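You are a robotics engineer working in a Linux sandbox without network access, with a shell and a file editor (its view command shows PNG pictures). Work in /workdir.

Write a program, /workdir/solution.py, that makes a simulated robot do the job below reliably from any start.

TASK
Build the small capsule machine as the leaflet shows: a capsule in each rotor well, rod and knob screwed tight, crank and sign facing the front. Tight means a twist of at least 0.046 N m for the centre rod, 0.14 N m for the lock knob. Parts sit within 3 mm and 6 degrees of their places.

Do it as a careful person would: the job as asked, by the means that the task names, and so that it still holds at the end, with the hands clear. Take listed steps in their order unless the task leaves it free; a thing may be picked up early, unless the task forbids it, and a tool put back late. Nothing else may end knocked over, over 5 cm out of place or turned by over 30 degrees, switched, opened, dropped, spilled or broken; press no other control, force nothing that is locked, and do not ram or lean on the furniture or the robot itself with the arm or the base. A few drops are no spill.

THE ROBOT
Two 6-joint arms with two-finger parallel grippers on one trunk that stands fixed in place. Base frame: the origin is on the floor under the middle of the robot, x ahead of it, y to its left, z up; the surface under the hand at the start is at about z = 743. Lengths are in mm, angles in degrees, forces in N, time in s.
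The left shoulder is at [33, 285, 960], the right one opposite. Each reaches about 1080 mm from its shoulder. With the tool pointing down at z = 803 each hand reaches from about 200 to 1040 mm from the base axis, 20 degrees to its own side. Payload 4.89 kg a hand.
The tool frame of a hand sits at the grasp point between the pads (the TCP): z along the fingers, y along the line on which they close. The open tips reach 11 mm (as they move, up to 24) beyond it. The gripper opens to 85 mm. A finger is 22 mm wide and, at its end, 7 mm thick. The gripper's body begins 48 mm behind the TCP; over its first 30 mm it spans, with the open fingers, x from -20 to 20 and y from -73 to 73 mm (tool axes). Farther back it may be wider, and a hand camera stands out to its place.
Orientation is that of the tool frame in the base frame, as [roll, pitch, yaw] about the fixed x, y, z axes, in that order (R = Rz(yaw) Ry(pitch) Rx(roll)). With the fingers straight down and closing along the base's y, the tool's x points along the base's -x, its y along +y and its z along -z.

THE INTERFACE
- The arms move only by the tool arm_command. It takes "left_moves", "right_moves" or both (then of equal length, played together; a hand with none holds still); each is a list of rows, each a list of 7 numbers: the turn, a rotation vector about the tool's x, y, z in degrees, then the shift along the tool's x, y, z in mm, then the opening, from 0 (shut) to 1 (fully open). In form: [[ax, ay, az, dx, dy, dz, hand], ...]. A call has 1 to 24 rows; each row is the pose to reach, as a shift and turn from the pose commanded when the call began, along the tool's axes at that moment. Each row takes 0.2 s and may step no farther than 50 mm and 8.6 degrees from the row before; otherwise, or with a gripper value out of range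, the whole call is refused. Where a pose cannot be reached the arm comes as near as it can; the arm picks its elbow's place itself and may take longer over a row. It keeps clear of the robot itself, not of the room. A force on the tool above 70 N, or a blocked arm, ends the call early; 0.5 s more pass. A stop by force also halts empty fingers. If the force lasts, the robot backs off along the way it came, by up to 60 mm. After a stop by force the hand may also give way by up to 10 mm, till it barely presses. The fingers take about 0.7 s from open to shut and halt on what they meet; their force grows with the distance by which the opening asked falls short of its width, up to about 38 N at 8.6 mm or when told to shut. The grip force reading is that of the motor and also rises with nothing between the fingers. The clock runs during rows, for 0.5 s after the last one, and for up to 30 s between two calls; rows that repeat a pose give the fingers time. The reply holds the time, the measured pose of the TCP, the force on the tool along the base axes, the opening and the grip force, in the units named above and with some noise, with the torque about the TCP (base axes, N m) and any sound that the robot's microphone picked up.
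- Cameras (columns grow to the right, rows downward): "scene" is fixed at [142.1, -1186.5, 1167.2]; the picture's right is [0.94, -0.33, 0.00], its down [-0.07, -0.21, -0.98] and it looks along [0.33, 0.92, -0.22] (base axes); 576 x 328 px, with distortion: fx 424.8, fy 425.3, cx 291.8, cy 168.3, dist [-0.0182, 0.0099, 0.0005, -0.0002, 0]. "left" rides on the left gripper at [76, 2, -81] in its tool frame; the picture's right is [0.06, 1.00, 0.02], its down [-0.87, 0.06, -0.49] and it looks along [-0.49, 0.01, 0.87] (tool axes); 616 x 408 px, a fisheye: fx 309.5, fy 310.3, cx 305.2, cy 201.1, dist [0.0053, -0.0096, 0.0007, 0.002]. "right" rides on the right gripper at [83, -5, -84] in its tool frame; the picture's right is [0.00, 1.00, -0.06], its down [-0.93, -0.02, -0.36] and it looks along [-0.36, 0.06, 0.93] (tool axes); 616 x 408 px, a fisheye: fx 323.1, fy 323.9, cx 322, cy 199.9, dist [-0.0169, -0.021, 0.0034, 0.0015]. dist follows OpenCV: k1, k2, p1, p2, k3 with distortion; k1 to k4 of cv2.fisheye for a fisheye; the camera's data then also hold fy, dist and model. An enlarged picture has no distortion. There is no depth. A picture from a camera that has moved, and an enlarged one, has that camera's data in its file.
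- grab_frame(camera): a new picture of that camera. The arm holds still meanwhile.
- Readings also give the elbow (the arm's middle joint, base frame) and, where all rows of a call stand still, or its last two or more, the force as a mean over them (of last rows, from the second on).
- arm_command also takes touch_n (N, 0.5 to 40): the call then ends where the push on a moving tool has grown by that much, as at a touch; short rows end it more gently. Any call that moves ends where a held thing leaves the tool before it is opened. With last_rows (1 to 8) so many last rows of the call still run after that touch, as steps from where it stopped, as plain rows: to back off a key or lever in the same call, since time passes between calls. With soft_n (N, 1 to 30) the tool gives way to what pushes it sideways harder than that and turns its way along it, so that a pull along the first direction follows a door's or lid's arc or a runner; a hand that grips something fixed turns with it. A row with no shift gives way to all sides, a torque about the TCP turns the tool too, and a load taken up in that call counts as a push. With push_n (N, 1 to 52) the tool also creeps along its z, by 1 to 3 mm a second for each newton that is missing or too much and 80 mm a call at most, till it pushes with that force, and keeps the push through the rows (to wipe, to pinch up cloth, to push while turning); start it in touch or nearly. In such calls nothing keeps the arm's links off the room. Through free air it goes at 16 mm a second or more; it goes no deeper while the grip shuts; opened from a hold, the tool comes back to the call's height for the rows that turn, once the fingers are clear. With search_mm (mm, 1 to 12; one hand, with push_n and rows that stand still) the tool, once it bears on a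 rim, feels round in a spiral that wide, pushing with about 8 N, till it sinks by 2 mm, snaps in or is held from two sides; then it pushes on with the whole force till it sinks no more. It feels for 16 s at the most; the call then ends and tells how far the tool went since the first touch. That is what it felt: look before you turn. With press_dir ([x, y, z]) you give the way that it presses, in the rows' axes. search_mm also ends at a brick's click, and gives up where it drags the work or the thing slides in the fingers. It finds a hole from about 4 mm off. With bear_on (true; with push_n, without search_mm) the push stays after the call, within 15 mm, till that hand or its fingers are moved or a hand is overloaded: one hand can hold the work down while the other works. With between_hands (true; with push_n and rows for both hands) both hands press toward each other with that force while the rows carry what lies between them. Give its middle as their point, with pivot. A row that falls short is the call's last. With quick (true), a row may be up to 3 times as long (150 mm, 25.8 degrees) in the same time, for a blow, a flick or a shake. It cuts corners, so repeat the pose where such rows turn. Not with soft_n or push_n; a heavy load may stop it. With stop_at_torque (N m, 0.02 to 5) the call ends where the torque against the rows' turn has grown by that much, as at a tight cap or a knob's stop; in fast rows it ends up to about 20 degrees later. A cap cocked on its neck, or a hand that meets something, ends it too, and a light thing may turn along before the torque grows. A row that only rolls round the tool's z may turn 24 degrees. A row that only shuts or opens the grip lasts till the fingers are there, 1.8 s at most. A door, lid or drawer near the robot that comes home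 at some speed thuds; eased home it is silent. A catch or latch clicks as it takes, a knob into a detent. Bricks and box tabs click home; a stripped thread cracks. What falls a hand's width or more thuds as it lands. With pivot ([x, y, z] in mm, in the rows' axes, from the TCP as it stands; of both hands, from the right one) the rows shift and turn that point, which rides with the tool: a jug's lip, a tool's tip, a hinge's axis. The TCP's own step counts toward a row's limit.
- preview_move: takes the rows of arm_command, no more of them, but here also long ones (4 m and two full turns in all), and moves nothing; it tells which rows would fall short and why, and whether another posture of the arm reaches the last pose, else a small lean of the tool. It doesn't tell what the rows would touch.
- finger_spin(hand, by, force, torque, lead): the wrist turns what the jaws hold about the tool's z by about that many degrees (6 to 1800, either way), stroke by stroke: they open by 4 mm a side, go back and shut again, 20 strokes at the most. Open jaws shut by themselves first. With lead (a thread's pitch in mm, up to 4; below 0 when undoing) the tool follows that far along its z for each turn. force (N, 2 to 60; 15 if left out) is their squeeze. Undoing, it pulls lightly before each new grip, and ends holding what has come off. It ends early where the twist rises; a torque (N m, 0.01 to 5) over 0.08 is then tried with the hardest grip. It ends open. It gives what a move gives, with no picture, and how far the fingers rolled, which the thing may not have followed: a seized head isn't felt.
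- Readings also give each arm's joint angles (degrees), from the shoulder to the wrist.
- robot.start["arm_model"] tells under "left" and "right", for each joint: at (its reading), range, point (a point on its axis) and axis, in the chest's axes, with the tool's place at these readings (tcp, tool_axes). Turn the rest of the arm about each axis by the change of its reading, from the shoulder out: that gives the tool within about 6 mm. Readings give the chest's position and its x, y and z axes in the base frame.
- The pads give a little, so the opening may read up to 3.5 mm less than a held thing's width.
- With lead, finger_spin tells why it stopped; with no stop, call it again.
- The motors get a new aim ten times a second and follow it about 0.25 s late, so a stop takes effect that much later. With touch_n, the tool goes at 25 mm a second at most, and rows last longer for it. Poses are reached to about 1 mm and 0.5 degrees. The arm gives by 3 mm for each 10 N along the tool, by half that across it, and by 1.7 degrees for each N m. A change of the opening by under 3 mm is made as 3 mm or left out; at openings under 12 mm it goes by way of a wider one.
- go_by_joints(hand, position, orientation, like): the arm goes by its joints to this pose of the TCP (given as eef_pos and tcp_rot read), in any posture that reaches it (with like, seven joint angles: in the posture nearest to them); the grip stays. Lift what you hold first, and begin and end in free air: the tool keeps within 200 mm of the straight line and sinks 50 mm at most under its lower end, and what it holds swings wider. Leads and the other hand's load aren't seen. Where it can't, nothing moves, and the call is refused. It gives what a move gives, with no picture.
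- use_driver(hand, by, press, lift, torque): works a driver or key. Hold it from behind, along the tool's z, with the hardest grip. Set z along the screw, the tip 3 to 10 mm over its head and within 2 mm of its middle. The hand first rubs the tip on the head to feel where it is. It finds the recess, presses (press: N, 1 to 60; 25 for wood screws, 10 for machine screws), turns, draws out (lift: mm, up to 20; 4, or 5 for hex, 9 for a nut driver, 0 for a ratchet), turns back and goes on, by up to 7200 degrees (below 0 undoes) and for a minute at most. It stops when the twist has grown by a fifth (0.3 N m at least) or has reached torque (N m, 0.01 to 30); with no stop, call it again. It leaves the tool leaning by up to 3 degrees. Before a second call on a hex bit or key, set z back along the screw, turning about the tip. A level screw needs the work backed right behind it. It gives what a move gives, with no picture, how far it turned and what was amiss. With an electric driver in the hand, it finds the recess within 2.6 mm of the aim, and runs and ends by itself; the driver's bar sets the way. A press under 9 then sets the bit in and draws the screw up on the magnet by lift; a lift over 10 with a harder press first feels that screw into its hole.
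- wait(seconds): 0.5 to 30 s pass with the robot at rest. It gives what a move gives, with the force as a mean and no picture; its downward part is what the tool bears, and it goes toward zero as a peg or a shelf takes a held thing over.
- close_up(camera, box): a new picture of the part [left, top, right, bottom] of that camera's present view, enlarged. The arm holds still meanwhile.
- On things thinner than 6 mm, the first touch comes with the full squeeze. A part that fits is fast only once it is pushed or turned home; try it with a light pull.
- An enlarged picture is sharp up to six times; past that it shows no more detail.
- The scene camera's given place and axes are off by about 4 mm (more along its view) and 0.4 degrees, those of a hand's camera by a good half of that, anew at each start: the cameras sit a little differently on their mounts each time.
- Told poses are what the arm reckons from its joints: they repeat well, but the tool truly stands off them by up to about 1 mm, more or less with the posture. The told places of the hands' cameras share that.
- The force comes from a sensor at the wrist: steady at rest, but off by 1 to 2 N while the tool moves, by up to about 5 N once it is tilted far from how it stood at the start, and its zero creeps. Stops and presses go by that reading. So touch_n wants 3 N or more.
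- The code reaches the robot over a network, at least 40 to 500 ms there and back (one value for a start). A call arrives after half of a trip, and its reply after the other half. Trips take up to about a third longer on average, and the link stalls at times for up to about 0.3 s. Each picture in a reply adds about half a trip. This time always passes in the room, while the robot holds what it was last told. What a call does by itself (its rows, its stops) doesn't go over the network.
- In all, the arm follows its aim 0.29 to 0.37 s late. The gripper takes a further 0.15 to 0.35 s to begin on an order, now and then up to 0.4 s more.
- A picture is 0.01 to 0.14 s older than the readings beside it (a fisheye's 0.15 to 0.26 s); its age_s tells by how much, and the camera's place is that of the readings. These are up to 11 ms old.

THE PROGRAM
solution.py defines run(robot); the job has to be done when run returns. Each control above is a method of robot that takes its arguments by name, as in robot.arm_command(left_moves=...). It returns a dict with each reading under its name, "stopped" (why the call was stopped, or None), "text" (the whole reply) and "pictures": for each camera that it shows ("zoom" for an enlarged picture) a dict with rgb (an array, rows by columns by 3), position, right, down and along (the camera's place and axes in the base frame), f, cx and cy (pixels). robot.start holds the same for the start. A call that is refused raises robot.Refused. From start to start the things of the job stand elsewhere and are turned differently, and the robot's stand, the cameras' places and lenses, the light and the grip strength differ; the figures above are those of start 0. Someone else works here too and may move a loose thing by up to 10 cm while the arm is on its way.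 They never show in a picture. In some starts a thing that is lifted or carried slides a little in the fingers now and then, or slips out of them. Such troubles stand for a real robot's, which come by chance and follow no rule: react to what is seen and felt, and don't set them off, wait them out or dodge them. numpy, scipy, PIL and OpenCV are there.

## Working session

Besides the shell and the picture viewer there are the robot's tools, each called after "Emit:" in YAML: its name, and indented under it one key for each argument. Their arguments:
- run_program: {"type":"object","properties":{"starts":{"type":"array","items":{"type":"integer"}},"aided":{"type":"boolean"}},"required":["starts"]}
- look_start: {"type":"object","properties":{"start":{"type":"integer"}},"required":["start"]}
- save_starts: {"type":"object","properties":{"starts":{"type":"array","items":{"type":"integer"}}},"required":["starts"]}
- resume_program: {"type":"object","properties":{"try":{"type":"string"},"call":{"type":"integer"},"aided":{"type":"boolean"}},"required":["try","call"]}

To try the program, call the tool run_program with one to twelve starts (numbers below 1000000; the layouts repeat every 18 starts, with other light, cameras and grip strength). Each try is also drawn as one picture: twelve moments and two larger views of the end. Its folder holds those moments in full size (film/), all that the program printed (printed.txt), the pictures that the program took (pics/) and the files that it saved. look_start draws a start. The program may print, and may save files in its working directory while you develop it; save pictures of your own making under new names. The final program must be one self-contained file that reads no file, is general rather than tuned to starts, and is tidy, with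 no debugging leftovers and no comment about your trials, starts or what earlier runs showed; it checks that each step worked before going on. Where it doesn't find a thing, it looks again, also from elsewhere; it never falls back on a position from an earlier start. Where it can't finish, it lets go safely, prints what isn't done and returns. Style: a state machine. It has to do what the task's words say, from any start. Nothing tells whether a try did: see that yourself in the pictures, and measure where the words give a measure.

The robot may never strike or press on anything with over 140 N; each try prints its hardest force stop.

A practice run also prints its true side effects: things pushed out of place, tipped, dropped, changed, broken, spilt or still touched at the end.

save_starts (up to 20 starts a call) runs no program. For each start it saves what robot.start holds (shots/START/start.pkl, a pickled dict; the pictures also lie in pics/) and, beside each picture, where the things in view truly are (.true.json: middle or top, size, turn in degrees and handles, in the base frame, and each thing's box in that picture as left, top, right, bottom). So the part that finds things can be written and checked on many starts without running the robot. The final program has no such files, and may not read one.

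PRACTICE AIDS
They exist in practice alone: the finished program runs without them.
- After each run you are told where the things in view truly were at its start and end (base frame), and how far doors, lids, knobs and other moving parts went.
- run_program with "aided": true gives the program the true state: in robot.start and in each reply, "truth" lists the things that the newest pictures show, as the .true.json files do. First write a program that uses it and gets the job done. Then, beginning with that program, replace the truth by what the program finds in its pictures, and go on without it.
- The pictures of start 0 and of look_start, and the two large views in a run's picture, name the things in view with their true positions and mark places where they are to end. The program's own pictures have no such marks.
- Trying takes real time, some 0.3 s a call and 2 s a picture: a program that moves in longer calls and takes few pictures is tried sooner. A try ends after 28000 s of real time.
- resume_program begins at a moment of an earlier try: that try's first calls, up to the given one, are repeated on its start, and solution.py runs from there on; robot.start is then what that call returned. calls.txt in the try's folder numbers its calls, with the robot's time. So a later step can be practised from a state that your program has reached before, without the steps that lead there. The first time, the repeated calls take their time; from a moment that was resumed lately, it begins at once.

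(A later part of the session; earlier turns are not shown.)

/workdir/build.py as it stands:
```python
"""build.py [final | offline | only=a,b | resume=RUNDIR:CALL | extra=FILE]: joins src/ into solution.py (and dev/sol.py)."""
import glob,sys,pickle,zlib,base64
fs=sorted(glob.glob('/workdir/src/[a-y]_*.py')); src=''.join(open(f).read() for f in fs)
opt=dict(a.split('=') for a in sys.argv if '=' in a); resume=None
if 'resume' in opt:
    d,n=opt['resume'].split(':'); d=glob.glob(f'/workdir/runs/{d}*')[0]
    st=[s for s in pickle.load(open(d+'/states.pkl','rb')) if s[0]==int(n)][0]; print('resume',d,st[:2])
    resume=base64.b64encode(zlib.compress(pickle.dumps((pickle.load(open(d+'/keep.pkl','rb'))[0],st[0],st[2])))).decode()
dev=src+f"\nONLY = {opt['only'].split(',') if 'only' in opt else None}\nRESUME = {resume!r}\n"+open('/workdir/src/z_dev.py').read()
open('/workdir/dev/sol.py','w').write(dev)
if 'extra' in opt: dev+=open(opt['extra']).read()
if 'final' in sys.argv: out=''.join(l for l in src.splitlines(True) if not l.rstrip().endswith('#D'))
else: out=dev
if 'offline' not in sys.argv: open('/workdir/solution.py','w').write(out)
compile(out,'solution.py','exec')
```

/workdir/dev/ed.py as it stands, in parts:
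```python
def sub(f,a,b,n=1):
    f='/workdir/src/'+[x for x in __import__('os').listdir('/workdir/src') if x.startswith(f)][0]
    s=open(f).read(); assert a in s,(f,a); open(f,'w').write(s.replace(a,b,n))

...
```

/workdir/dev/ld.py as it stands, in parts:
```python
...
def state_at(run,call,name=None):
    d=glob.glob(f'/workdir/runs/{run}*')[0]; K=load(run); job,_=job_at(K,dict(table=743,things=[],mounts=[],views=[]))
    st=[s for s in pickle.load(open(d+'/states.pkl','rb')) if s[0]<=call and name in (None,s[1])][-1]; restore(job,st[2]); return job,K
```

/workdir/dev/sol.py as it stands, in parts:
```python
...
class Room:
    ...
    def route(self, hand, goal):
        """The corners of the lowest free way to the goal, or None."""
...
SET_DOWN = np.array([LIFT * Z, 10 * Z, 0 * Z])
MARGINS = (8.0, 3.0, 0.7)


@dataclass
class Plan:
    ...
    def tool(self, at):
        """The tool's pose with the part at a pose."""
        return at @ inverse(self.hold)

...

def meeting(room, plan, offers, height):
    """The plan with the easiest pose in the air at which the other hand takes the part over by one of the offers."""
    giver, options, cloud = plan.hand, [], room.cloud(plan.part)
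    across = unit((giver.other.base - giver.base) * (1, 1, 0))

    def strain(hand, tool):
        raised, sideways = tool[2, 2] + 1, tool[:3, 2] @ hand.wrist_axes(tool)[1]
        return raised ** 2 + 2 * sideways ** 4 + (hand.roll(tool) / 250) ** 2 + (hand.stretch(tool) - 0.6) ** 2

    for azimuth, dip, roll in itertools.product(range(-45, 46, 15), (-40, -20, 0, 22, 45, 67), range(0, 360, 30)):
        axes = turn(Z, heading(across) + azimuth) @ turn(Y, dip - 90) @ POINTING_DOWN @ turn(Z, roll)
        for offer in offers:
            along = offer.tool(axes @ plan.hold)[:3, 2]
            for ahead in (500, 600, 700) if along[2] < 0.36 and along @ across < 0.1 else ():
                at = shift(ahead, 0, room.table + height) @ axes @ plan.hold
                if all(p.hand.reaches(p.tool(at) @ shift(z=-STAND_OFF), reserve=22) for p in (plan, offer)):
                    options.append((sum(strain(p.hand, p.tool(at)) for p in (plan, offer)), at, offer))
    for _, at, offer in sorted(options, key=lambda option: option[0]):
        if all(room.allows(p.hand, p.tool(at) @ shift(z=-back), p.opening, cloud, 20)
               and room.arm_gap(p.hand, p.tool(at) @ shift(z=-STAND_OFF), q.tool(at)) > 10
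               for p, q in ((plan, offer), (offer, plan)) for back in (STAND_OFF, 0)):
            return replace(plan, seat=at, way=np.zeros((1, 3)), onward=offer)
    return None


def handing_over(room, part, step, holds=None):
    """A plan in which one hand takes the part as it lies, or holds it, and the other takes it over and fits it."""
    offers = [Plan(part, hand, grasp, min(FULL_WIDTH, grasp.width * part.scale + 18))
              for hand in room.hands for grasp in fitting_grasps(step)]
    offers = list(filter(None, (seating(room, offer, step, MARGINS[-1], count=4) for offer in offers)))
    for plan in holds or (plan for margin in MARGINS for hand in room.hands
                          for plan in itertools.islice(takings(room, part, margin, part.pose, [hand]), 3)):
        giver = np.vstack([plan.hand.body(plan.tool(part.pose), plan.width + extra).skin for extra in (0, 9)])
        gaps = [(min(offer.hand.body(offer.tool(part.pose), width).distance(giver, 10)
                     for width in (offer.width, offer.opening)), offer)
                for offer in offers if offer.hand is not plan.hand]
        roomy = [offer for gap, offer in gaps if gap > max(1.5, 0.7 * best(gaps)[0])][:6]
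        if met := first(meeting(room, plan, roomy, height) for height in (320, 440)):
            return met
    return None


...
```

```bash
cd /workdir && sed -n 331,650p src/g_job.py; cat src/z_dev.py
```

```text
        for name in sorted(needed, key=lambda name: name == lost):
            if name == lost:
                self.seek(self.last_held, needed[name])
            else:
                finder.add(name, needed[name])
        audit(self)  #D
        self.views = []
        missing = [name for name, count in needed.items() if len(room.loose(name)) < count]
        if missing:
            print("Not seen: " + ", ".join(missing))
        return State.SURVEY if missing and self.visits[State.SURVEY] < 2 else State.PLAN

    def make_plan(self):
        self.place_machine(self.housing.pose)
        if not self.steps:
            return State.INSPECT
        if not self.room.loose(self.step.part):
            return State.INSPECT if self.step.part == "scoop" else State.SURVEY
        plan = first(plans_for(self.room, self.steps, self.visits[State.SET_DOWN] < 2))
        if plan is None:
            return State.SHOVE
        log('plan', plan.part.name, plan.hand.name, 'seat' if plan.base else 'over' if plan.onward else plan.seat[:2, 3], plan.grasp.cost, plan.opening, plan.way[-1])  #D
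        self.plan = plan
        return State.APPROACH

    # ------------------------------------------------------------ states: taking and carrying

    def approach(self):
        """Hover over the part and see exactly how it lies."""
        plan, part, hand, things = self.plan, self.part, self.plan.hand, self.room.things
        self.post_watcher()
        views, face, fallen = [], heading(part.pose[:3, 1]), part.name in TILTS and self.visits[State.RECOVER] > 0
        doubtful = fallen or part.pose[2, 2] < 0.99 or part.name == "sign"
        if doubtful and self.look_from(hand, part.middle, (face, face + 180), 55, 200):
            views.append(self.rig.close_up(hand, part.middle, part.radius + 25))
        hand.opening = plan.opening
        self.travel(hand, plan.tool(part.pose) @ shift(z=-BACK_OFF))
        views.append(self.rig.close_up(hand, part.middle, part.radius + 25))
        keep('hover_' + part.name, views)  #D
        rated = settle(views, [part], things, 10, 1.2, (0.7, 0, 0, 20), (0,) * (len(views) == 1), 1.0, fallen, fallen)
        rating, seen = best([(1.1 * rated[0][0], rated[0][1]), *rated])
        expected, part.pose = part.pose, seen.pose
        share = fit(views[-1:], [part], [free(part, (0.3, 0.3, 0.1, 0, 0, 0.3))], things, (1, 0.7, 0.5))
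        log('hover', [r for r, _ in rated], share, delta(expected, part.pose))  #D
        shot('hover_' + part.name, views, [part], things)  #D
        if rating < 0.2 or share < 0.35:
            self.room.misses.append(part.moved(expected))
            part.pose = expected
            raise Trouble(f"the {part.name} is not where it was")
        self.taken_from = part.pose
        return State.GRIP if apart(expected, part.pose)[1] < 30 else State.PLAN

    def feel_ground(self, hand, tool):
        """Touch what the part lies on and correct the tool's pose; for a flat part, both tips are to bear on it."""
        rig, part, unloaded = self.rig, self.part, hand.torque
        if rig.feel(hand, shift(z=part.bottom - 5 - hand.body().bottom) @ hand.aim, step=0.7, force=3):
            for angle in (0, 0.6, 0.35, 0.2) if np.ptp(part.skin[:, 2]) < 6 else ():
                levelling = turn(X, angle * np.sign((hand.torque - unloaded) @ tool[:3, 0]))
                log('level', (hand.torque - unloaded) @ tool[:3, 0], hand.force[2])  #D
                rig.slide(hand, hand.aim @ levelling @ shift(z=angle or 0.8))
                tool = tool @ levelling @ shift(z=0.45)
            tool = shift(z=min(2.0, hand.body().bottom - part.bottom)) @ tool
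        rig.feel(hand, tool, force=8)
        return tool

    def grip(self):
        """Shut the fingers on the part and lift it."""
        rig, plan, part, hand = self.rig, self.plan, self.part, self.plan.hand
        hold, tool, self.last_held = plan.hold, plan.tool(part.pose), part
        rig.slide(hand, tool @ shift(z=-BACK_OFF + 5), settle=0)
        rig.feel(hand, tool, step=5)
        if hand.body(tool, plan.width).bottom < part.bottom + 2 and not hand.other.load:
            tool = self.feel_ground(hand, tool)
        if apart(hand.pose, tool)[0] < 2.5:
            rig.set_jaws(hand, plan.width - (6 if part.name == "capsule" else 12))
        log('grip', hand.width, plan.width, delta(tool, hand.pose)[:3], hand.force)  #D
        if not max(1.0, plan.width - 3.5) < hand.width < plan.width + 2:
            rig.set_jaws(hand, plan.opening)
            rig.slide(hand, tool @ shift(z=-STAND_OFF if hand.other.load else -BACK_OFF))
            raise Trouble(f"the fingers missed the {part.name}")
        seen = inverse(hand.pose) @ part.pose
        hand.take(part, pose((seen[:3, 3] - hold[:3, 3]) * (1, 0, 1)) @ hold)
        if hand.other.load:
            self.let_go(hand.other, STAND_OFF)
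            self.park(hand.other)
        elif plan.base and length(np.linspace(*plan.stations()[-2:], 20)[:, :3, 3] - part.pose[:3, 3]).min() < 12:
            return State.ALIGN
        else:
            rig.slide(hand, shift(z=LIFT) @ hand.aim, step=10, settle=0)
        return State.CARRY

    def bring(self):
        plan, hand = self.plan, self.plan.hand
        self.travel(hand, plan.stations()[0] @ inverse(hand.hold))
        return State.ALIGN if plan.base else State.HAND_OVER if plan.onward else State.SET_DOWN

    def set_down(self):
        plan, hand = self.plan, self.plan.hand
        self.rig.feel(hand, shift(z=-0.5) @ plan.seat @ inverse(hand.hold))
        self.let_go(hand)
        self.part.pose = plan.seat
        return State.PLAN

    def make_room(self):
        """Part a thing that the fingers cannot get round from what is in their way, then look again."""
        stroke = first(shove(self.room, part, self.step) for part in self.room.loose(self.step.part))
        if stroke is None:
            raise Trouble(f"no hand can bring the {self.step.part} to its seat")
        group, hand, above, behind, end = stroke
        log('shove', hand.name, behind[:3, 3], end[:3, 3], behind[:3, 2])  #D
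        hand.opening = SHOVING_WIDTH
        self.travel(hand, above)
        self.rig.feel(hand, behind, step=5)
        if apart(hand.pose, behind)[0] < 3:
            self.rig.feel(hand, end, step=5, force=20)
            for body in group:
                body.pose = pose((hand.pose - behind)[:3, 3]) @ body.pose
            self.rig.slide(hand, behind, step=15)
        self.rig.slide(hand, above, step=15)
        return State.SURVEY

    def hand_over(self):
        """Bring the free hand before the part that the other holds out, and see how the part sits there."""
        plan = self.plan = self.plan.onward
        part, hand = self.part, plan.hand
        hand.opening = plan.opening
        self.travel(hand, plan.tool(part.pose) @ shift(z=-STAND_OFF))
        self.rig.slide(hand, plan.tool(part.pose) @ shift(z=-BACK_OFF), step=20)
        views = [self.rig.close_up(h, part.middle, part.radius + 25) for h in (hand.other, hand)]
        keep('over_' + part.name, views)  #D
        self.see_in_fingers(hand.other, views)
        before = part.pose  #D
        fit(views[-1:], [part], [free(part, (0.7, 0.7, 0.7))], (), (1.5, 1, 0.7, 0.5))
        log('offered', delta(before, part.pose))  #D
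        shot('over_' + part.name, views, [part])  #D
        hand.other.hold = inverse(hand.other.pose) @ part.pose
        return State.GRIP

    # ------------------------------------------------------------ states: fitting

    def align(self):
        """See how the part sits in the fingers and where its seat is, and bring it to the mouth of the seat."""
        plan, part, hand, things = self.plan, self.part, self.plan.hand, self.room.things
        if self.watcher is None:
            self.post_watcher()
        for look in range(2):
            views, freedoms = self.look_at_machine(plan.stations()[-2][:3, 3])
            freedoms.append(self.see_in_fingers(hand, views))
            if plan.base is not self.housing:
                freedoms.append(free(plan.base, (0.3, 0.3, 0.2, 0, 0, 0.5)))
            fit(views, [*self.landmarks(), part], freedoms, things, (1.5, 1.0, 0.6, 0.5))
            shot('work_' + part.name, views, [*self.landmarks(), part], things)  #D
            hand.hold = inverse(hand.pose) @ part.pose
            if part.name == "capsule":
                hand.hold = pose(carry(inverse(hand.pose), part.middle), plan.hold[:3, :3]) @ shift(z=-plan.width / 2)
            if part.name == "sign" and look == 0 and self.hangs_wrong(views[1:]):
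                return State.TURN_OVER
            if look == 0:
                self.rig.feel(hand, *[station @ inverse(hand.hold) for station in plan.stations()[:-1]], step=6)
        return State.INSERT

    def hangs_wrong(self, views):
        """Tell by its print whether the sign hangs otherwise than was thought; if so, put its model right."""
        plan, sign, hand = self.plan, self.part, self.plan.hand
        others = [thing for thing in self.room.things if thing is not sign]

        def turned(axis):
            return sign.moved(sign.pose @ about(sign.shape.middle * sign.scale, turn(axis, 180)))

        rating, axis = best([(odds * merit(views, [turned(axis)], others), axis)
                             for axis, odds in ((Z, 0.87), (Y, 0.87), (X, 0.82))])
        log('head', merit(views, [sign], others), rating, axis)  #D
        if rating <= merit(views, [sign], others):
            return False
        sign.pose = turned(axis).pose
        hand.hold = inverse(hand.pose) @ sign.pose
        tips = about(sign.shape.middle, turn(axis, 180)) @ plan.grasp.tips
        self.plan = Plan(sign, hand, replace(plan.grasp, tips=tips), plan.opening)
        return True

    def turn_over(self):
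        """Turn the sign round, or let the other hand take it by its free edge."""
        room, held = self.room, self.plan
        plan = seating(room, held, self.step, MARGINS[-1]) or handing_over(room, self.part, self.step, [held])
        if plan is None:
            raise Trouble("the sign cannot be turned over")
        self.plan = plan
        return State.CARRY

    def remaining(self):
        """How far the part is from the end of its way in, and the direction of that way."""
        stations = self.plan.stations()
        inward = unit(stations[-1][:3, 3] - stations[-2][:3, 3])
        return (stations[-1][:3, 3] - self.part.pose[:3, 3]) @ inward, inward

    def insert(self):
        """Ease the part in, feeling round where it bears on a rim; a screw that resists a light pull has caught."""
        rig, plan, hand, step = self.rig, self.plan, self.plan.hand, self.step
        tools, near = [station @ inverse(hand.hold) for station in plan.stations()], 2.7 + step.spare
        rig.feel(hand, tools[-2], tools[-1], step=2.5, force=5)
        left, inward = self.remaining()
        log('insert', left, delta(plan.stations()[-1], self.part.pose)[:3], hand.force)  #D
        for rows, push in ((10, {"push_n": 6}), (2, {"push_n": 8, "search_mm": 3})):
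            if left > near:
                rig.follow(hand, [hand.aim] * rows, press_dir=list(inward @ hand.aim[:3, :3]), **push)
                if near < self.remaining()[0] < left - 3:
                    rig.feel(hand, pose(self.remaining()[0] * inward) @ hand.aim, step=2.5, force=5)
                left, inward = self.remaining()
                log('search' if rows == 2 else 'pushed', left, delta(plan.stations()[-1], self.part.pose), hand.force)  #D
        mouth = pose((tools[-2][:3, 3] - hand.aim[:3, 3]) @ inward * inward) @ hand.aim
        if left <= near or step.torque and rig.feel(hand, mouth, step=2, force=3):
            return State.RUN_DOWN if step.torque else State.RELEASE
        rig.slide(hand, mouth, tools[0], step=8)
        if self.visits[State.ALIGN] % 4 == 0:
            raise Trouble(f"the {step.part} does not go in")
        return State.ALIGN

    def run_down(self):
        """Spin the part down its thread till the twist begins to rise."""
        rig, plan, hand = self.rig, self.plan, self.plan.hand
        if hand.load is not None:
            hand.load, square = None, plan.tool(self.part.pose)
            if length((square - hand.pose)[:2, 3]) > 1.2 or apart(square, hand.pose)[1] > 1.5:
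                rig.set_jaws(hand, hand.width + 6)
                rig.slide(hand, square, step=3)
        reply = rig.call("finger_spin", hand=hand.name, by=1800, force=20, torque=0.03, lead=1.0)
        hand.rest()
        hand.opening = plan.width + 8
        return State.TIGHTEN if reply["stopped"] else State.RUN_DOWN

    def tighten(self):
        """Turn on to well above the twist that is asked for, pressing down so that the housing stays put."""
        rig, plan, hand, asked = self.rig, self.plan, self.plan.hand, self.step.torque
        height = plan.tool(plan.base.pose @ plan.seat)[2, 3] + 2
        rig.slide(hand, hand.rolled(shift(z=height - hand.aim[2, 3]) @ hand.aim, -140))
        unloaded, twists = hand.torque[2], []
        rig.set_jaws(hand, 0)
        if abs(hand.width - plan.width) > 3.5:
            self.let_go(hand)
            raise Trouble(f"the {self.part.name} is not on its thread")
        while hand.roll(hand.aim) < 140 and (len(twists) < 8 or max(twists[-3:]) > 0.04):
            rows = [hand.aim @ turn(Z, angle) for angle in (0, 0, 2, 4, 6, 8)]
            rig.follow(hand, rows, push_n=5 + 60 * asked)
            twists.append(hand.torque[2] - unloaded)
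            log('twist', twists[-1], hand.force, hand.pose[:3, 3])  #D
            if sum(reading > 1.7 * asked + 0.05 for reading in twists[-3:]) >= 2:
                return State.RELEASE
        return State.RELEASE if np.median(twists[-5:]) > 1.2 * asked else State.RUN_DOWN

    def release(self):
        self.let_go(self.plan.hand, 100 if self.part.name in ("capsule", "guard") else BACK_OFF)
        return State.PUSH_HOME if self.part.name == "scoop" else State.CHECK

    def push_home(self):
        """Push the scoop the rest of its way with the finger tips."""
        rig, room, housing, width = self.rig, self.room, self.housing, 20
        inward, face, cloud = housing.pose[:3, 1], housing.world((0, -74.5, 19)), room.cloud()
        homes = [pose(face, (housing.pose @ turn(X, lean))[:3, :3]) @ shift(y=-10) @ turn(Z, roll) @ POINTING_DOWN
                 @ shift(z=1 - tip_reach(width)) for lean in (20, 30, 40) for roll in (90, -90)]
        ways = [(hand, [pose(-28 * inward) @ home @ shift(z=-BACK_OFF), pose(-28 * inward) @ home, home])
                for hand in rig.hands for home in homes]
        ways.sort(key=lambda way: sum(apart(way[0].pose, way[1][0])))
        for hand, (above, before, home) in ways:
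            if (all(room.allows(hand, tool, width, cloud, 2) for tool in (above, before))
                    and room.allows(hand, home, width, cloud[cloud[:, 2] > face[2] + 15], 1)):
                hand.opening = width
                self.travel(hand, above)
                rig.slide(hand, before, step=15)
                rig.feel(hand, pose(inward) @ home, step=2, force=3)
                log('push', (hand.pose[:3, 3] - home[:3, 3]) @ inward)  #D
                rig.slide(hand, before, above, step=15)
                return State.INSPECT if room.built("scoop") else State.CHECK
        raise Trouble("no hand can push the scoop home")

    def check(self):
        part, plan = self.part, self.plan
        seat = self.room.machine[plan.base] @ plan.seat
        part.pose = self.housing.pose @ seat
        views, _ = self.look_at_machine(part.pose[:3, 3])
        proud, tilt = self.see_on_seat(part, seat, views, -self.remaining()[1])
        if (proud > 2.5 or tilt > 5) and not self.step.torque:
            return State.PUSH_HOME if part.name == "scoop" else State.PLAN
        self.tick_off(part, seat)
        return State.PLAN

    def inspect(self):
        """Look into the scoop's bay from the side: nothing holds the scoop there, and from above it does not show."""
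        room, step = self.room, first(step for step in STEPS if step.part == "scoop")
        room.forget("scoop")
        self.steps = [step] + [other for other in self.steps if other is not step]
        scoop, seat = room.model("scoop"), pose(np.array(step.seats[0]) * room.scale)
        face, inward = self.housing.world((0, -70, 25)), self.housing.pose[:3, 1]
        for hand in sorted(self.rig.hands, key=lambda hand: hand.base @ inward):
            self.park(hand.other)
            if self.look_from(hand, face, heading(inward) + np.array([-60, 60]), 35, 260):
                views, _ = self.look_at_machine(face, [hand])
                proud, _ = self.see_on_seat(scoop, seat, views, -inward, least=0.32)
                room.things.append(scoop)
                self.tick_off(scoop, seat)
                return State.PUSH_HOME if proud > 2.2 else State.PLAN if self.steps else State.END
        raise Trouble("no camera gets a view of the scoop")

    def recover(self):
        """Empty the hands and draw them clear, to look at everything anew."""
        for hand in self.rig.hands:
            self.put_down(hand)
            if self.room.gap(hand, hand.pose, FULL_WIDTH, self.room.cloud()) < 3:
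                self.rig.feel(hand, hand.aim @ shift(z=-BACK_OFF), step=5)
        return State.SURVEY


def run(robot):
    Job(robot).run()


# ======== development harness
import pickle, time, traceback
np.set_printoptions(precision=2, suppress=True, linewidth=200)
_LOG = []; _KEEP = []; _N = [0, 0.0, time.time()]; _JOB = []; _TRUTH = {}
NAMES = {'machine housing': 'housing', 'prize scoop': 'scoop', 'coin plate': 'plate', 'capsule rotor': 'rotor', 'mini capsule': 'capsule', 'rotor guard': 'guard', 'capsule hopper': 'hopper', 'hopper cover': 'cover', 'header sign': 'sign', 'centre rod': 'rod', 'lock knob': 'knob', 'slotted holder': 'sign holder', 'capsule holder': 'capsule holder', 'leaflet': 'leaflet'}
def _fmt(a):
    if isinstance(a, (float, np.floating)): return f'{a:.3f}' if abs(a) < 2 else f'{a:.1f}'
    if isinstance(a, dict): return '{' + ' '.join(f'{k}:{_fmt(v)}' for k, v in a.items()) + '}'
    if isinstance(a, np.ndarray): return '[' + ' '.join(f'{v:.2f}' for v in a.ravel()) + ']'
    if isinstance(a, (list, tuple)): return '(' + ' '.join(map(_fmt, a)) + ')'
    return str(a)
def log(*a):
    line = f'{_N[0]:3d} {_N[1]:5.0f}s {time.time() - _N[2]:4.0f}r ' + ' '.join(map(_fmt, a))
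    _LOG.append(line)
    if not _JOB: print(line)
def delta(a, b):
    d = inverse(a) @ b
    return np.r_[d[:3, 3], rotation_vector(d)]
def overlay(view, bodies, screens=()):
    im = np.ascontiguousarray(view.rgb).copy()
    for i, b in enumerate(bodies):
        for u in view.pixels(b.world(view.edges(b, screens)[:, :3])):
            cv2.circle(im, tuple(np.round(u * 16).astype(int).tolist()), 12, (255, 0, 0) if i == len(bodies) - 1 else (0, 255, 0), -1, cv2.LINE_AA, 4)
    return im[::-1, ::-1]
def shot(tag, views, bodies, screens=()):
    if _JOB: cv2.imwrite(f'o{_N[0]:03d}_{tag}.jpg', np.hstack([cv2.resize(overlay(v, bodies, screens), (616, 616)) for v in views])[..., ::-1])
def keep(tag, views):
    if not _JOB: return
    job = _JOB[0]
    _KEEP.append(dict(tag=tag, call=_N[0], views=[dict(pic={k: v for k, v in w.picture.items() if k != 'rgb'}, jpg=cv2.imencode('.jpg', w.rgb, [cv2.IMWRITE_JPEG_QUALITY, 97, cv2.IMWRITE_JPEG_SAMPLING_FACTOR, cv2.IMWRITE_JPEG_SAMPLING_FACTOR_444])[1], hand=w.hand.name, hands=w.hands_state) for w in views],
                      things=[(t.name, t.pose.copy(), t.scale, t in job.room.machine, bool(job.plan) and t is job.part) for t in job.room.things], table=job.room.table,
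                      mounts=[h.mount_error.copy() for h in job.rig.hands], truth=_TRUTH.get('last')))
_view_init = View.__init__
def _vi(self, picture, hand, hands):
    _view_init(self, picture, hand, hands); self.picture = picture; self.hands_state = [(h.pose.copy(), h.width) for h in hands]
View.__init__ = _vi
_call = Rig.call
def _c(self, control, **kw):
    _N[0] += 1
    r = _call(self, control, **kw)
    _N[1] = r.get('clock', _N[1])
    if r.get('truth'): _TRUTH['last'] = r['truth']
    extra = [l.replace('the force on the tool changed by as much as was asked; the commanded pose now lies on the row\'s line, as far along as the tool got', 'touch') for l in r['text'].split('\n') if not l.startswith(('left_', 'right_', 'chest', 'clock', 'left joints', 'right joints', 'taken', 'head pan')) and 'of its own' not in l]
    if extra: log('   >', control, extra)
    return r
Rig.call = _c
def truth_body(t, scale):
    name = NAMES[t['name']]; shape = SHAPES[name]
    F = pose(t['centre']) @ turn(Z, t['yaw']) @ turn(X, t['tilt'])
    if name == 'leaflet':
        return Body(shape, F @ shift(0, -t['size'][1] / 2 + 3, -t['size'][2] / 2) @ turn(X, -25), t['size'][0] / 430, name)
    mid = {'housing': (0, -3.8, 56.4), 'plate': (0, -11, 26), 'knob': (0, 0, 10.5), 'rod': (0, 0, 46.8)}.get(name, shape.middle)
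    return Body(shape, F @ pose(-np.array(mid) * scale), scale, name)
def audit(job):
    log('things', ' '.join(f"{t.name.replace(' ', '_')}:{t.middle[0]:.0f},{t.middle[1]:.0f},{t.middle[2] - job.room.table:.0f}/{heading(t.pose[:3, 0]):.0f}" for t in job.room.things if t not in job.room.machine))
    if not _JOB: return
    ims = [cv2.resize(overlay(v, job.room.things, job.room.things), (616, 408)) for v in job.views[-8:]]
    cv2.imwrite(f'survey{_N[0]:03d}.jpg', np.vstack([np.hstack(ims[i:i + 2]) for i in range(0, len(ims) - 1, 2)])[..., ::-1])
import io
_STATES = []
def _named(job):
    d = {('shape', k): v for k, v in SHAPES.items()}; d['robot'] = job.rig.robot; d['job'] = job
    d.update({('step', i): v for i, v in enumerate(STEPS)}); d.update({('state', v.name): v for v in State})
    d.update({('grasp', k, i): g for k, v in GRASPS.items() for i, g in enumerate(v)})
    d.update({('class', k): v for k, v in globals().items() if isinstance(v, type) and v.__module__ == Job.__module__})
    return d
def mark(job):
    log('--', job.state.name, job.steps[0].part if job.steps else '')
    if not _JOB: return
    ids = {id(v): k for k, v in _named(job).items()}; f = io.BytesIO()
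    class P(pickle.Pickler):
        def persistent_id(self, o): return 'view' if isinstance(o, View) else ids.get(id(o))
    P(f).dump({k: v for k, v in job.__dict__.items() if k != 'handlers'}); _STATES.append((_N[0], job.state.name, f.getvalue()))
def restore(job, blob):
    named = _named(job)
    class U(pickle.Unpickler):
        def persistent_load(self, k): return named.get(k)
    job.__dict__.update(U(io.BytesIO(blob)).load())
    r = job.room; r.__dict__.setdefault('misses', [])
    if r.borders is not None and len(r.borders) == 3: r.borders = np.vstack([r.borders, (0, 0, 0, 700) - r.borders[0]])
def run(robot):
    if RESUME:
        import base64, zlib, types
        first, _N[0], blob = pickle.loads(zlib.decompress(base64.b64decode(RESUME)))
        start = dict(first['start'], pictures={h: dict(p, rgb=np.zeros((408, 616, 3), np.uint8)) for h, p in first['pics'].items()})
        job = Job(types.SimpleNamespace(start=start)); job.rig.robot = robot; restore(job, blob); _KEEP.append(first)
    else:
        job = Job(robot)
        _KEEP.append(dict(tag='start', start={k: v for k, v in robot.start.items() if k != 'pictures'}, pics={h: {k: v for k, v in robot.start['pictures'][h].items() if k != 'rgb'} for h in HANDS}))
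    _JOB.append(job); _N[2] = time.time()
    if ONLY is not None: job.steps = [s for s in job.steps if s.part in ONLY]
    try:
        job.run()
    except Exception:
        log(traceback.format_exc()); print(traceback.format_exc()[-300:])
    log('end; left to do:', [s.part for s in job.steps], 'cpu', time.process_time())
    open('log.txt', 'w').write('\n'.join(_LOG) + '\n')
    pickle.dump(_KEEP, open('keep.pkl', 'wb')); pickle.dump(_STATES, open('states.pkl', 'wb'))
```

```bash
cd /workdir && cat dev/ed.py dev/ld.py dev/ok.py dev/lg.sh; cat dev/t33.py; ls dev
```

```text
def sub(f,a,b,n=1):
    f='/workdir/src/'+[x for x in __import__('os').listdir('/workdir/src') if x.startswith(f)][0]
    s=open(f).read(); assert a in s,(f,a); open(f,'w').write(s.replace(a,b,n))

def between(f,a,b,new):
    import os
    p='/workdir/src/'+[x for x in os.listdir('/workdir/src') if x.startswith(f)][0]; s=open(p).read(); i=s.index(a); j=s.index(b,i) if b else len(s); open(p,'w').write(s[:i]+new+s[j:])
"""Rebuild a Job from a run's keep.pkl."""
from sol import *
import glob
class R:
    Refused=Exception
@functools.lru_cache(maxsize=1)
def load(run):
    d=glob.glob(f'/workdir/runs/{run}*')[0]
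    return pickle.load(open(d+'/keep.pkl','rb'))
def job_at(K,e):
    r=R(); s=K[0]
    r.start=dict(s['start']); r.start['pictures']={h:dict(p,rgb=np.zeros((408,616,3),np.uint8) if 'shape' not in p else np.zeros(p['shape'],np.uint8)) for h,p in s['pics'].items()}
    job=Job(r); job.room.table=e['table']; job.room.things=[]; job.room.machine={}
    for n,p,sc,m,ispart in e['things']:
        b=Body(SHAPES[n],p.copy(),sc,n); job.room.things.append(b)
        if n=='housing': job.housing=b
        if m: job.room.machine[b]=None
        if ispart: job.plan=Plan(b,None,None)
    job.room.machine={b:inverse(job.housing.pose)@b.pose for b in sorted(job.room.machine or [job.housing],key=lambda b:b.name!='housing')}
    for h,m in zip(job.rig.hands,e['mounts']): h.mount_error=m
    views=[]
    for v in e['views']:
        for h,(p,w) in zip(job.rig.hands,v['hands']): h.pose=h.aim=p; h.width=h.opening=w
        views.append(View(dict(v['pic'],rgb=cv2.imdecode(v['jpg'],1)),job.rig.hands[HANDS.index(v['hand'])],job.rig.hands))
    return job,views
def state_at(run,call,name=None):
    d=glob.glob(f'/workdir/runs/{run}*')[0]; K=load(run); job,_=job_at(K,dict(table=743,things=[],mounts=[],views=[]))
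    st=[s for s in pickle.load(open(d+'/states.pkl','rb')) if s[0]<=call and name in (None,s[1])][-1]; restore(job,st[2]); return job,K
"""ok.py RUNPREFIX: troubles and twist per run"""
import sys,glob,re
for d in sorted(glob.glob(f'/workdir/runs/{sys.argv[1]}*')):
    L=open(d+'/log.txt').read().split('\n'); out=[]
    for i,l in enumerate(L):
        w=l.split()
        if 'TROUBLE' in l or ' search ' in l or 'heard: thud' in l or 'crack' in l or 'Traceback' in l: out.append(w[0]+' '+' '.join(w[3:])[:70])
        if ' plan ' in l and ' seat ' not in l: out.append(w[0]+' move '+w[4])
    tw=[]; prev=None
    for l in L:
        if re.search(r'r twist ',l): prev=l.split()[4]
        elif 'RELEASE' in l and prev: tw.append(prev); prev=None
    hov=min((max(float(x) for x in re.search(r'hover \((.*?)\)',l)[1].split()),l.split()[0]) for l in L if 'r hover' in l)
    sh=min((float(re.search(r'\) (\S+)',l)[1]),l.split()[0]) for l in L if 'r hover' in l)
    se=min((float(l.split()[5]),l.split()[4]) for l in L if 'SEATED' in l)
    print(d[-8:],'tw',tw,'hov',hov,sh,'seat',se,'|',' | '.join(out),'|',L[-2].split('r ',1)[1][:60])
#!/bin/bash
# lg.sh RUN FROM TO : compact log
awk -v a=${2:-0} -v b=${3:-9999} '$1+0>=a && $1+0<=b' /workdir/runs/$1*/log.txt | grep -v "r -- " | sed -E 's/^ *([0-9]+) +[0-9]+s +[0-9]+r +/\1 /; s/-0\.00/0/g; s/0\.00/0/g; s/(0\.[0-9][0-9])0/\1/g; s/([ :\[-])0\./\1./g' | cut -c1-${4:-200}
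from ld import *
import sol,time
def meet(room,plan,offers,height):
    if height>400: return None
    print('offers',len(offers),[o.grasp.cost for o in offers]); giver=plan.hand; across=unit((giver.other.base-giver.base)*(1,1,0)); n=collections.Counter(); cloud=room.cloud(plan.part)
    for azimuth,dip,roll in itertools.product(range(-45,46,15),(-40,-20,0,22,45,67),range(0,360,30)):
        axes=turn(Z,heading(across)+azimuth)@turn(Y,dip-90)@POINTING_DOWN@turn(Z,roll)
        for offer in offers[:2]:
            along=offer.tool(axes@plan.hold)[:3,2]
            for ahead,h in itertools.product((400,500,600,700),(320,440,520)):
                at=shift(ahead,0,room.table+h)@axes@plan.hold
                if along[2]<0.7 and all(p.hand.reaches(p.tool(at)@shift(z=-STAND_OFF),reserve=22) for p in (plan,offer)) and all(room.allows(p.hand,p.tool(at)@shift(z=-back),p.opening,cloud,20) for p in (plan,offer) for back in (STAND_OFF,0)):
                    n[(dip,ahead,h,bool(along[2]<.36))]+=1
    print(sorted(n.items())); return True
sol.meeting=meet
job,K=state_at('029_start112',462,'TURN_OVER'); handing_over(job.room,job.part,job.step,[job.plan])
job,K=state_at('028_start112',123,'APPROACH'); handing_over(job.room,job.part,job.step)
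base0.py
crop.py
data.py
dr.py
ed.py
f.sh
keys.py
ld.py
lg.sh
lint.py
m1.py
m2.py
m3.py
m4.py
mc.py
meas.py
mont.py
ok.py
ov.py
ov2.py
p1.pkl
p3.pkl
sk.py
sol.py
t1.py
t10.py
t10b.py
t11.py
t12.py
t12b.py
t13.py
t14.py
t15.py
t16.py
t17.py
t18.py
t19.py
t2.py
t20.py
t21.py
t22.py
t23.py
t24.py
t25.py
t26.py
t27.py
t28.py
t29.py
t3.py
t30.py
t31.py
t32.py
t33.py
t4.py
t5.py
t6.py
t7.py
t8.py
t9.py
t_plan.py
tab.py
x_drop.py
x_drop2.py
x_drop3.py
x_drop4.py
x_flip.py
x_grip.py
x_screw.py
x_survey.py
```

```bash
cd /workdir/dev && export OMP_NUM_THREADS=1 && python3 - <<'E'
from ed import *
sub('f_','def meeting(room, plan, offers, height):','def meeting(room, plan, offers, spots):')
sub('f_','''            for ahead in (500, 600, 700) if along[2] < 0.36 and along @ across < 0.1 else ():''','''            for ahead, height in spots if along[2] < 0.36 and along @ across < 0.1 else ():''')
sub('f_','''meeting(room, plan, roomy, height) for height in (320, 440)):''','''meeting(room, plan, roomy, spots) for spots in MEETING_SPOTS):''')
sub('f_','''MARGINS = (8.0, 3.0, 0.7)
''','''MARGINS = (8.0, 3.0, 0.7)
MEETING_SPOTS = ([(500, 320), (600, 320), (700, 320)], [(400, 440), (500, 440)], [(400, 520), (500, 520)])  # ahead, up
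''')
E
cd .. && python3 build.py && cd dev && cat > t34.py <<'E'
from ld import *
import time
for run,call,st in (('029_start112',462,'TURN_OVER'),('028_start112',123,'APPROACH')):
    job,K=state_at(run,call,st); t=time.time()
    p=handing_over(job.room,job.part,job.step,[job.plan] if st=='TURN_OVER' else None)
    print(run,time.time()-t,p and (p.hand.name,p.tool(p.seat)[:3,3],p.tool(p.seat)[:3,2],p.onward.tool(p.seat)[:3,2]))
    if st=='TURN_OVER': print(job.room.route(p.hand,p.tool(p.seat)))
E
python3 t34.py
```

```text
029_start112 1.1735026836395264 ('right', array([ 400.  ,    0.  , 1185.55]), array([-0.2 ,  0.74,  0.64]), array([ 0.13, -0.48, -0.87]))
[array([[  -0.78,    0.63,    0.  ,  600.18],
       [   0.63,    0.78,   -0.  , -231.54],
       [  -0.  ,   -0.  ,   -1.  , 1200.55],
       [   0.  ,    0.  ,    0.  ,    1.  ]]), array([[  -0.17,   -0.97,   -0.2 ,  274.17],
       [   0.62,   -0.26,    0.74, -155.46],
       [  -0.77,    0.  ,    0.64, 1200.55],
       [   0.  ,    0.  ,    0.  ,    1.  ]]), array([[  -0.17,   -0.97,   -0.2 ,  400.  ],
       [   0.62,   -0.26,    0.74,    0.  ],
       [  -0.77,    0.  ,    0.64, 1185.55],
       [   0.  ,    0.  ,    0.  ,    1.  ]])]
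028_start112 4.433337688446045 ('left', array([ 500.  ,    0.  , 1185.55]), array([-0.54, -0.54,  0.64]), array([ 0.54,  0.54, -0.64]))
```

```bash
cd /workdir && cat dev/x_flip.py; python3 build.py resume=029_start112:462; ls runs/030_start112; tail -5 runs/030_start112/log.txt; head -3 runs/029_start112/calls.txt; wc -l runs/029_start112/calls.txt
```

```text
_run = run; _over = Job.hand_over; _mk = Job.make_plan
def run(robot):
    done = []
    def make_plan(self):
        if not done:
            done.append(1); s = self.room.loose('sign')[0]
            s.pose = s.pose @ about(s.shape.middle * s.scale, turn(Y, 180))
        return _mk(self)
    Job.make_plan = make_plan
    _run(robot)
resume /workdir/runs/029_start112 (462, 'TURN_OVER')
calls.txt
film
film.png
keep.pkl
log.txt
o500_hover_sign.jpg
o515_over_sign.jpg
o526_work_sign.jpg
o529_work_sign.jpg
o536_check_sign.jpg
o539_check_scoop.jpg
pics
printed.txt
solution.py
states.pkl
survey495.jpg
536  1580s  227r -- PLAN 
536  1580s  227r -- INSPECT 
539  1590s  234r machine (0.876) [-1.57 -0.32 0.54 0.35] [0.00 -0.00 -0.00]
539  1590s  234r SEATED scoop 0.930 0.557 [1.77 0.25 -2.22 0.00 -0.00 -0.00]
541  1595s  237r end; left to do: () cpu 63.5
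1 0.1 s grab_frame
2 0.2 s grab_frame
3 2.6 s arm_command
563 runs/029_start112/calls.txt
```

Emit:
resume_program:
  try: "029_start112"
  call: 462
  aided: true

```text
start 112: the program ran to its end; ended at 1485 s after 35 calls; force stops 0; side effects: none; picture: runs/031_start112/film.png
truly, at the start (base frame, mm): machine housing middle [701.0, -184.0, 799.0], turned -41.0 degrees; prize scoop middle [569.0, 272.0, 757.0], turned -128.0 degrees; coin plate middle [509.0, -207.0, 755.0], turned 27.0 degrees; capsule rotor middle [499.0, 46.0, 760.0], turned -101.0 degrees; mini capsule middle [675.0, 96.0, 767.0], turned 110.0 degrees; mini capsule middle [678.0, 60.0, 767.0], turned -62.0 degrees; mini capsule middle [681.0, 25.0, 767.0], turned -28.0 degrees; mini capsule middle [684.0, -11.0, 767.0], turned -73.0 degrees; rotor guard middle [624.0, -321.0, 756.0], turned 135.0 degrees; capsule hopper middle [492.0, -91.0, 786.0], turned -87.0 degrees; hopper cover middle [717.0, -435.0, 756.0], turned -48.0 degrees; header sign middle [459.0, -449.0, 773.0], turned 86.0 degrees; centre rod middle [687.0, -46.0, 794.0], turned -86.0 degrees; lock knob middle [580.0, 117.0, 756.0], turned -97.0 degrees; slotted holder middle [462.0, -410.0, 754.0], turned -94.0 degrees; capsule holder middle [680.0, 30.0, 754.0], turned -85.0 degrees
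truly, at the end (base frame, mm): machine housing middle [763.0, -198.0, 799.0], turned -39.0 degrees; prize scoop middle [740.0, -225.0, 762.0], turned 141.0 degrees; coin plate middle [725.0, -245.0, 804.0], turned -39.0 degrees; capsule rotor middle [766.0, -195.0, 840.0], turned -39.0 degrees; mini capsule middle [748.0, -218.0, 839.0], turned 91.0 degrees; mini capsule middle [742.0, -177.0, 839.0], turned -107.0 degrees; mini capsule middle [788.0, -213.0, 839.0], turned -97.0 degrees; mini capsule middle [783.0, -172.0, 839.0], turned -88.0 degrees; rotor guard middle [766.0, -195.0, 863.0], turned 150.0 degrees; capsule hopper middle [765.0, -195.0, 865.0], turned -129.0 degrees; hopper cover middle [766.0, -195.0, 910.0], turned -39.0 degrees; header sign middle [790.0, -164.0, 932.0], turned -39.0 degrees; lock knob middle [766.0, -195.0, 930.0], turned 171.0 degrees; slotted holder middle [462.0, -410.0, 754.0], turned -94.0 degrees
The machine is built.
```

```bash
cd /workdir && dev/lg.sh 031_start112 0 9999 170; python3 build.py resume=028_start112:123
```

```text
471 in hand .58 [1.29 -.10 -1.86 1.35 .82 .74]
471 offered [-.05 -.03 .04 0 0 0]
474 grip 3.1 2.8 [-.54 .12 .22] [1.10 .30 .80]
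484 machine (0.913 .784) [.38 .07 -1.03 -.04] [-.19 -1.73 -.43]
484 in hand .506 [-.87 -.41 .79 .05 .05 -.27]
484 head .574 .374 [0 1.00 0]
487 machine (0.932 .788) [-.17 .25 -.72 -.11] [-.57 -1.70 .18]
487 in hand .60 [-.49 .02 .58 -.04 .16 .11]
488 insert .356 [-.26 .17 .36] [1.60 0 2.60]
492 machine (0.93 .771) [.31 .20 -.85 -.07] [-.14 -1.81 .02]
492 SEATED sign .919 .538 [-.12 .25 0 -.02 -.10 -.16]
495 machine (0.809) [-1.95 -.22 .56 .34] [0 0 0]
495 SEATED scoop .923 .56 [1.56 .20 -2.10 0 0 0]
497 end; left to do: () cpu 11.3
resume /workdir/runs/028_start112 (123, 'PLAN')
```

Emit:
resume_program:
  try: "028_start112"
  call: 123
  aided: true

```text
start 112: the program ran to its end; ended at 398 s after 44 calls; force stops 0; side effects: none; picture: runs/032_start112/film.png
truly, at the start (base frame, mm): machine housing middle [701.0, -184.0, 799.0], turned -41.0 degrees; prize scoop middle [569.0, 272.0, 757.0], turned -128.0 degrees; coin plate middle [509.0, -207.0, 755.0], turned 27.0 degrees; capsule rotor middle [499.0, 46.0, 760.0], turned -101.0 degrees; mini capsule middle [675.0, 96.0, 767.0], turned 110.0 degrees; mini capsule middle [678.0, 60.0, 767.0], turned -62.0 degrees; mini capsule middle [681.0, 25.0, 767.0], turned -28.0 degrees; mini capsule middle [684.0, -11.0, 767.0], turned -73.0 degrees; rotor guard middle [624.0, -321.0, 756.0], turned 135.0 degrees; capsule hopper middle [492.0, -91.0, 786.0], turned -87.0 degrees; hopper cover middle [717.0, -435.0, 756.0], turned -48.0 degrees; header sign middle [459.0, -449.0, 773.0], turned 86.0 degrees; centre rod middle [687.0, -46.0, 794.0], turned -86.0 degrees; lock knob middle [580.0, 117.0, 756.0], turned -97.0 degrees; slotted holder middle [462.0, -410.0, 754.0],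 turned -94.0 degrees; capsule holder middle [680.0, 30.0, 754.0], turned -85.0 degrees
truly, at the end (base frame, mm): machine housing middle [762.0, -200.0, 799.0], turned -41.0 degrees; prize scoop middle [739.0, -226.0, 762.0], turned 139.0 degrees; coin plate middle [722.0, -246.0, 804.0], turned -41.0 degrees; capsule rotor middle [509.0, 39.0, 760.0], turned -21.0 degrees; mini capsule middle [681.0, 95.0, 767.0], turned 109.0 degrees; mini capsule middle [683.0, 59.0, 767.0], turned -63.0 degrees; mini capsule middle [686.0, 24.0, 767.0], turned -25.0 degrees; mini capsule middle [688.0, -12.0, 767.0], turned -74.0 degrees; rotor guard middle [624.0, -321.0, 756.0], turned 135.0 degrees; capsule hopper middle [492.0, -91.0, 786.0], turned -87.0 degrees; hopper cover middle [717.0, -435.0, 756.0], turned -48.0 degrees; header sign middle [459.0, -449.0, 773.0], turned 86.0 degrees; centre rod middle [690.0, -47.0, 794.0], turned -87.0 degrees; lock knob middle [579.0, 118.0, 756.0], turned -96.0 degrees; slotted holder middle [462.0, -410.0, 754.0], turned -94.0 degrees; capsule holder middle [685.0, 29.0, 754.0], turned -86.0 degrees
GRIP: the left hand did not arrive: out of reach
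SURVEY: the left hand did not arrive: out of reach
SURVEY: the left hand did not arrive: out of reach
SURVEY: the left hand did not arrive: out of reach
SURVEY: the left hand did not arrive: out of reach
SURVEY: the left hand did not arrive: out of reach
Not done: rotor, rod, capsule, capsule, capsule, capsule, guard, hopper, cover, knob, sign
```

```bash
cd /workdir && dev/lg.sh 032_start112 0 9999 330 | head -50; sed -n 120,150p runs/032_start112/calls.txt
```

```text
123 plan rotor left over 00 18.0 [0 0 0]
128 hover (0.64 .211) .982 [-.45 .29 .27 0 0 -.03]
131 grip 7.6 8.0 [.70 -.09 .27] [.50 -.70 .40]
138 in hand .535 [.69 .77 -1.00 .05 0 -1.12]
138 offered [-.08 .01 -.16 0 0 0]
141 grip 24.4 24.4 [-.37 .06 -.17] [2.40 -2.40 .10]
144 > arm_command (left hand out of reach, approached as far as the arm can: row 13 (row 13: joint 4 at its end (1 is at the shoulder); short by 1.0 mm and 6.0 degrees))
145 > arm_command (left hand out of reach, approached as far as the arm can: row 1 (row 1: joint 4 at its end (1 is at the shoulder); short by 16.0 mm and 4.0 degrees))
145 TROUBLE the left hand did not arrive: out of reach
146 > arm_command (left hand out of reach, approached as far as the arm can: row 1 (row 1: joint 4 at its end (1 is at the shoulder); short by 1.0 mm and 5.0 degrees))
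147 > arm_command (left hand out of reach, approached as far as the arm can: row 1 (row 1: joint 4 at its end (1 is at the shoulder); short by 27.0 mm and 4.0 degrees))
152 > arm_command (stopped in row 13 (right hand): touch)
155 > arm_command (left hand out of reach, approached as far as the arm can: row 1 (row 1: joint 4 at its end (1 is at the shoulder); short by 1.0 mm and 5.0 degrees))
156 > arm_command (left hand out of reach, approached as far as the arm can: row 1 (row 1: joint 4 at its end (1 is at the shoulder); short by 19.0 mm and 6.0 degrees))
156 TROUBLE the left hand did not arrive: out of reach
157 > arm_command (left hand out of reach, approached as far as the arm can: row 1 (row 1: joint 4 at its end (1 is at the shoulder); short by 1.0 mm and 5.0 degrees))
158 > arm_command (left hand out of reach, approached as far as the arm can: row 1 (row 1: joint 4 at its end (1 is at the shoulder); short by 30.0 mm and 7.0 degrees))
158 TROUBLE the left hand did not arrive: out of reach
159 > arm_command (left hand out of reach, approached as far as the arm can: row 1 (row 1: joint 4 at its end (1 is at the shoulder); short by 1.0 mm and 5.0 degrees))
160 > arm_command (left hand out of reach, approached as far as the arm can: row 1 (row 1: joint 4 at its end (1 is at the shoulder); short by 21.0 mm and 7.0 degrees))
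160 TROUBLE the left hand did not arrive: out of reach
161 > arm_command (left hand out of reach, approached as far as the arm can: row 1 (row 1: joint 4 at its end (1 is at the shoulder); short by 1.0 mm and 5.0 degrees))
162 > arm_command (left hand out of reach, approached as far as the arm can: row 1 (row 1: joint 4 at its end (1 is at the shoulder); short by 19.0 mm and 6.0 degrees))
162 TROUBLE the left hand did not arrive: out of reach
163 > arm_command (left hand out of reach, approached as far as the arm can: row 1 (row 1: joint 4 at its end (1 is at the shoulder); short by 1.0 mm and 5.0 degrees))
164 > arm_command (left hand out of reach, approached as far as the arm can: row 1 (row 1: joint 4 at its end (1 is at the shoulder); short by 31.0 mm and 7.0 degrees))
164 TROUBLE the left hand did not arrive: out of reach
165 > arm_command (left hand out of reach, approached as far as the arm can: row 1 (row 1: joint 4 at its end (1 is at the shoulder); short by 1.0 mm and 5.0 degrees))
166 > arm_command (left hand out of reach, approached as far as the arm can: row 1 (row 1: joint 4 at its end (1 is at the shoulder); short by 24.0 mm and 3.0 degrees))
167 end; left to do: (rotor rod capsule capsule capsule capsule guard hopper cover knob sign) cpu 17.9
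120 284.0 s arm_command
121 284.1 s close_up
122 287.4 s arm_command
123 287.5 s close_up
124 300.1 s arm_command
125 302.9 s arm_command
126 303.0 s close_up
127 305.3 s arm_command
128 305.4 s close_up
129 307.3 s arm_command
130 310.3 s arm_command
131 311.8 s arm_command
132 313.4 s arm_command
133 319.0 s arm_command
134 321.8 s arm_command
135 325.5 s arm_command
136 327.7 s arm_command
137 327.8 s close_up
138 328.0 s close_up
139 329.7 s arm_command
140 332.7 s arm_command
141 334.3 s arm_command
142 335.6 s arm_command
143 338.8 s arm_command
144 342.9 s arm_command
145 343.9 s arm_command
146 351.0 s arm_command
147 352.0 s arm_command
148 357.5 s arm_command
149 363.1 s arm_command
150 368.6 s arm_command
```

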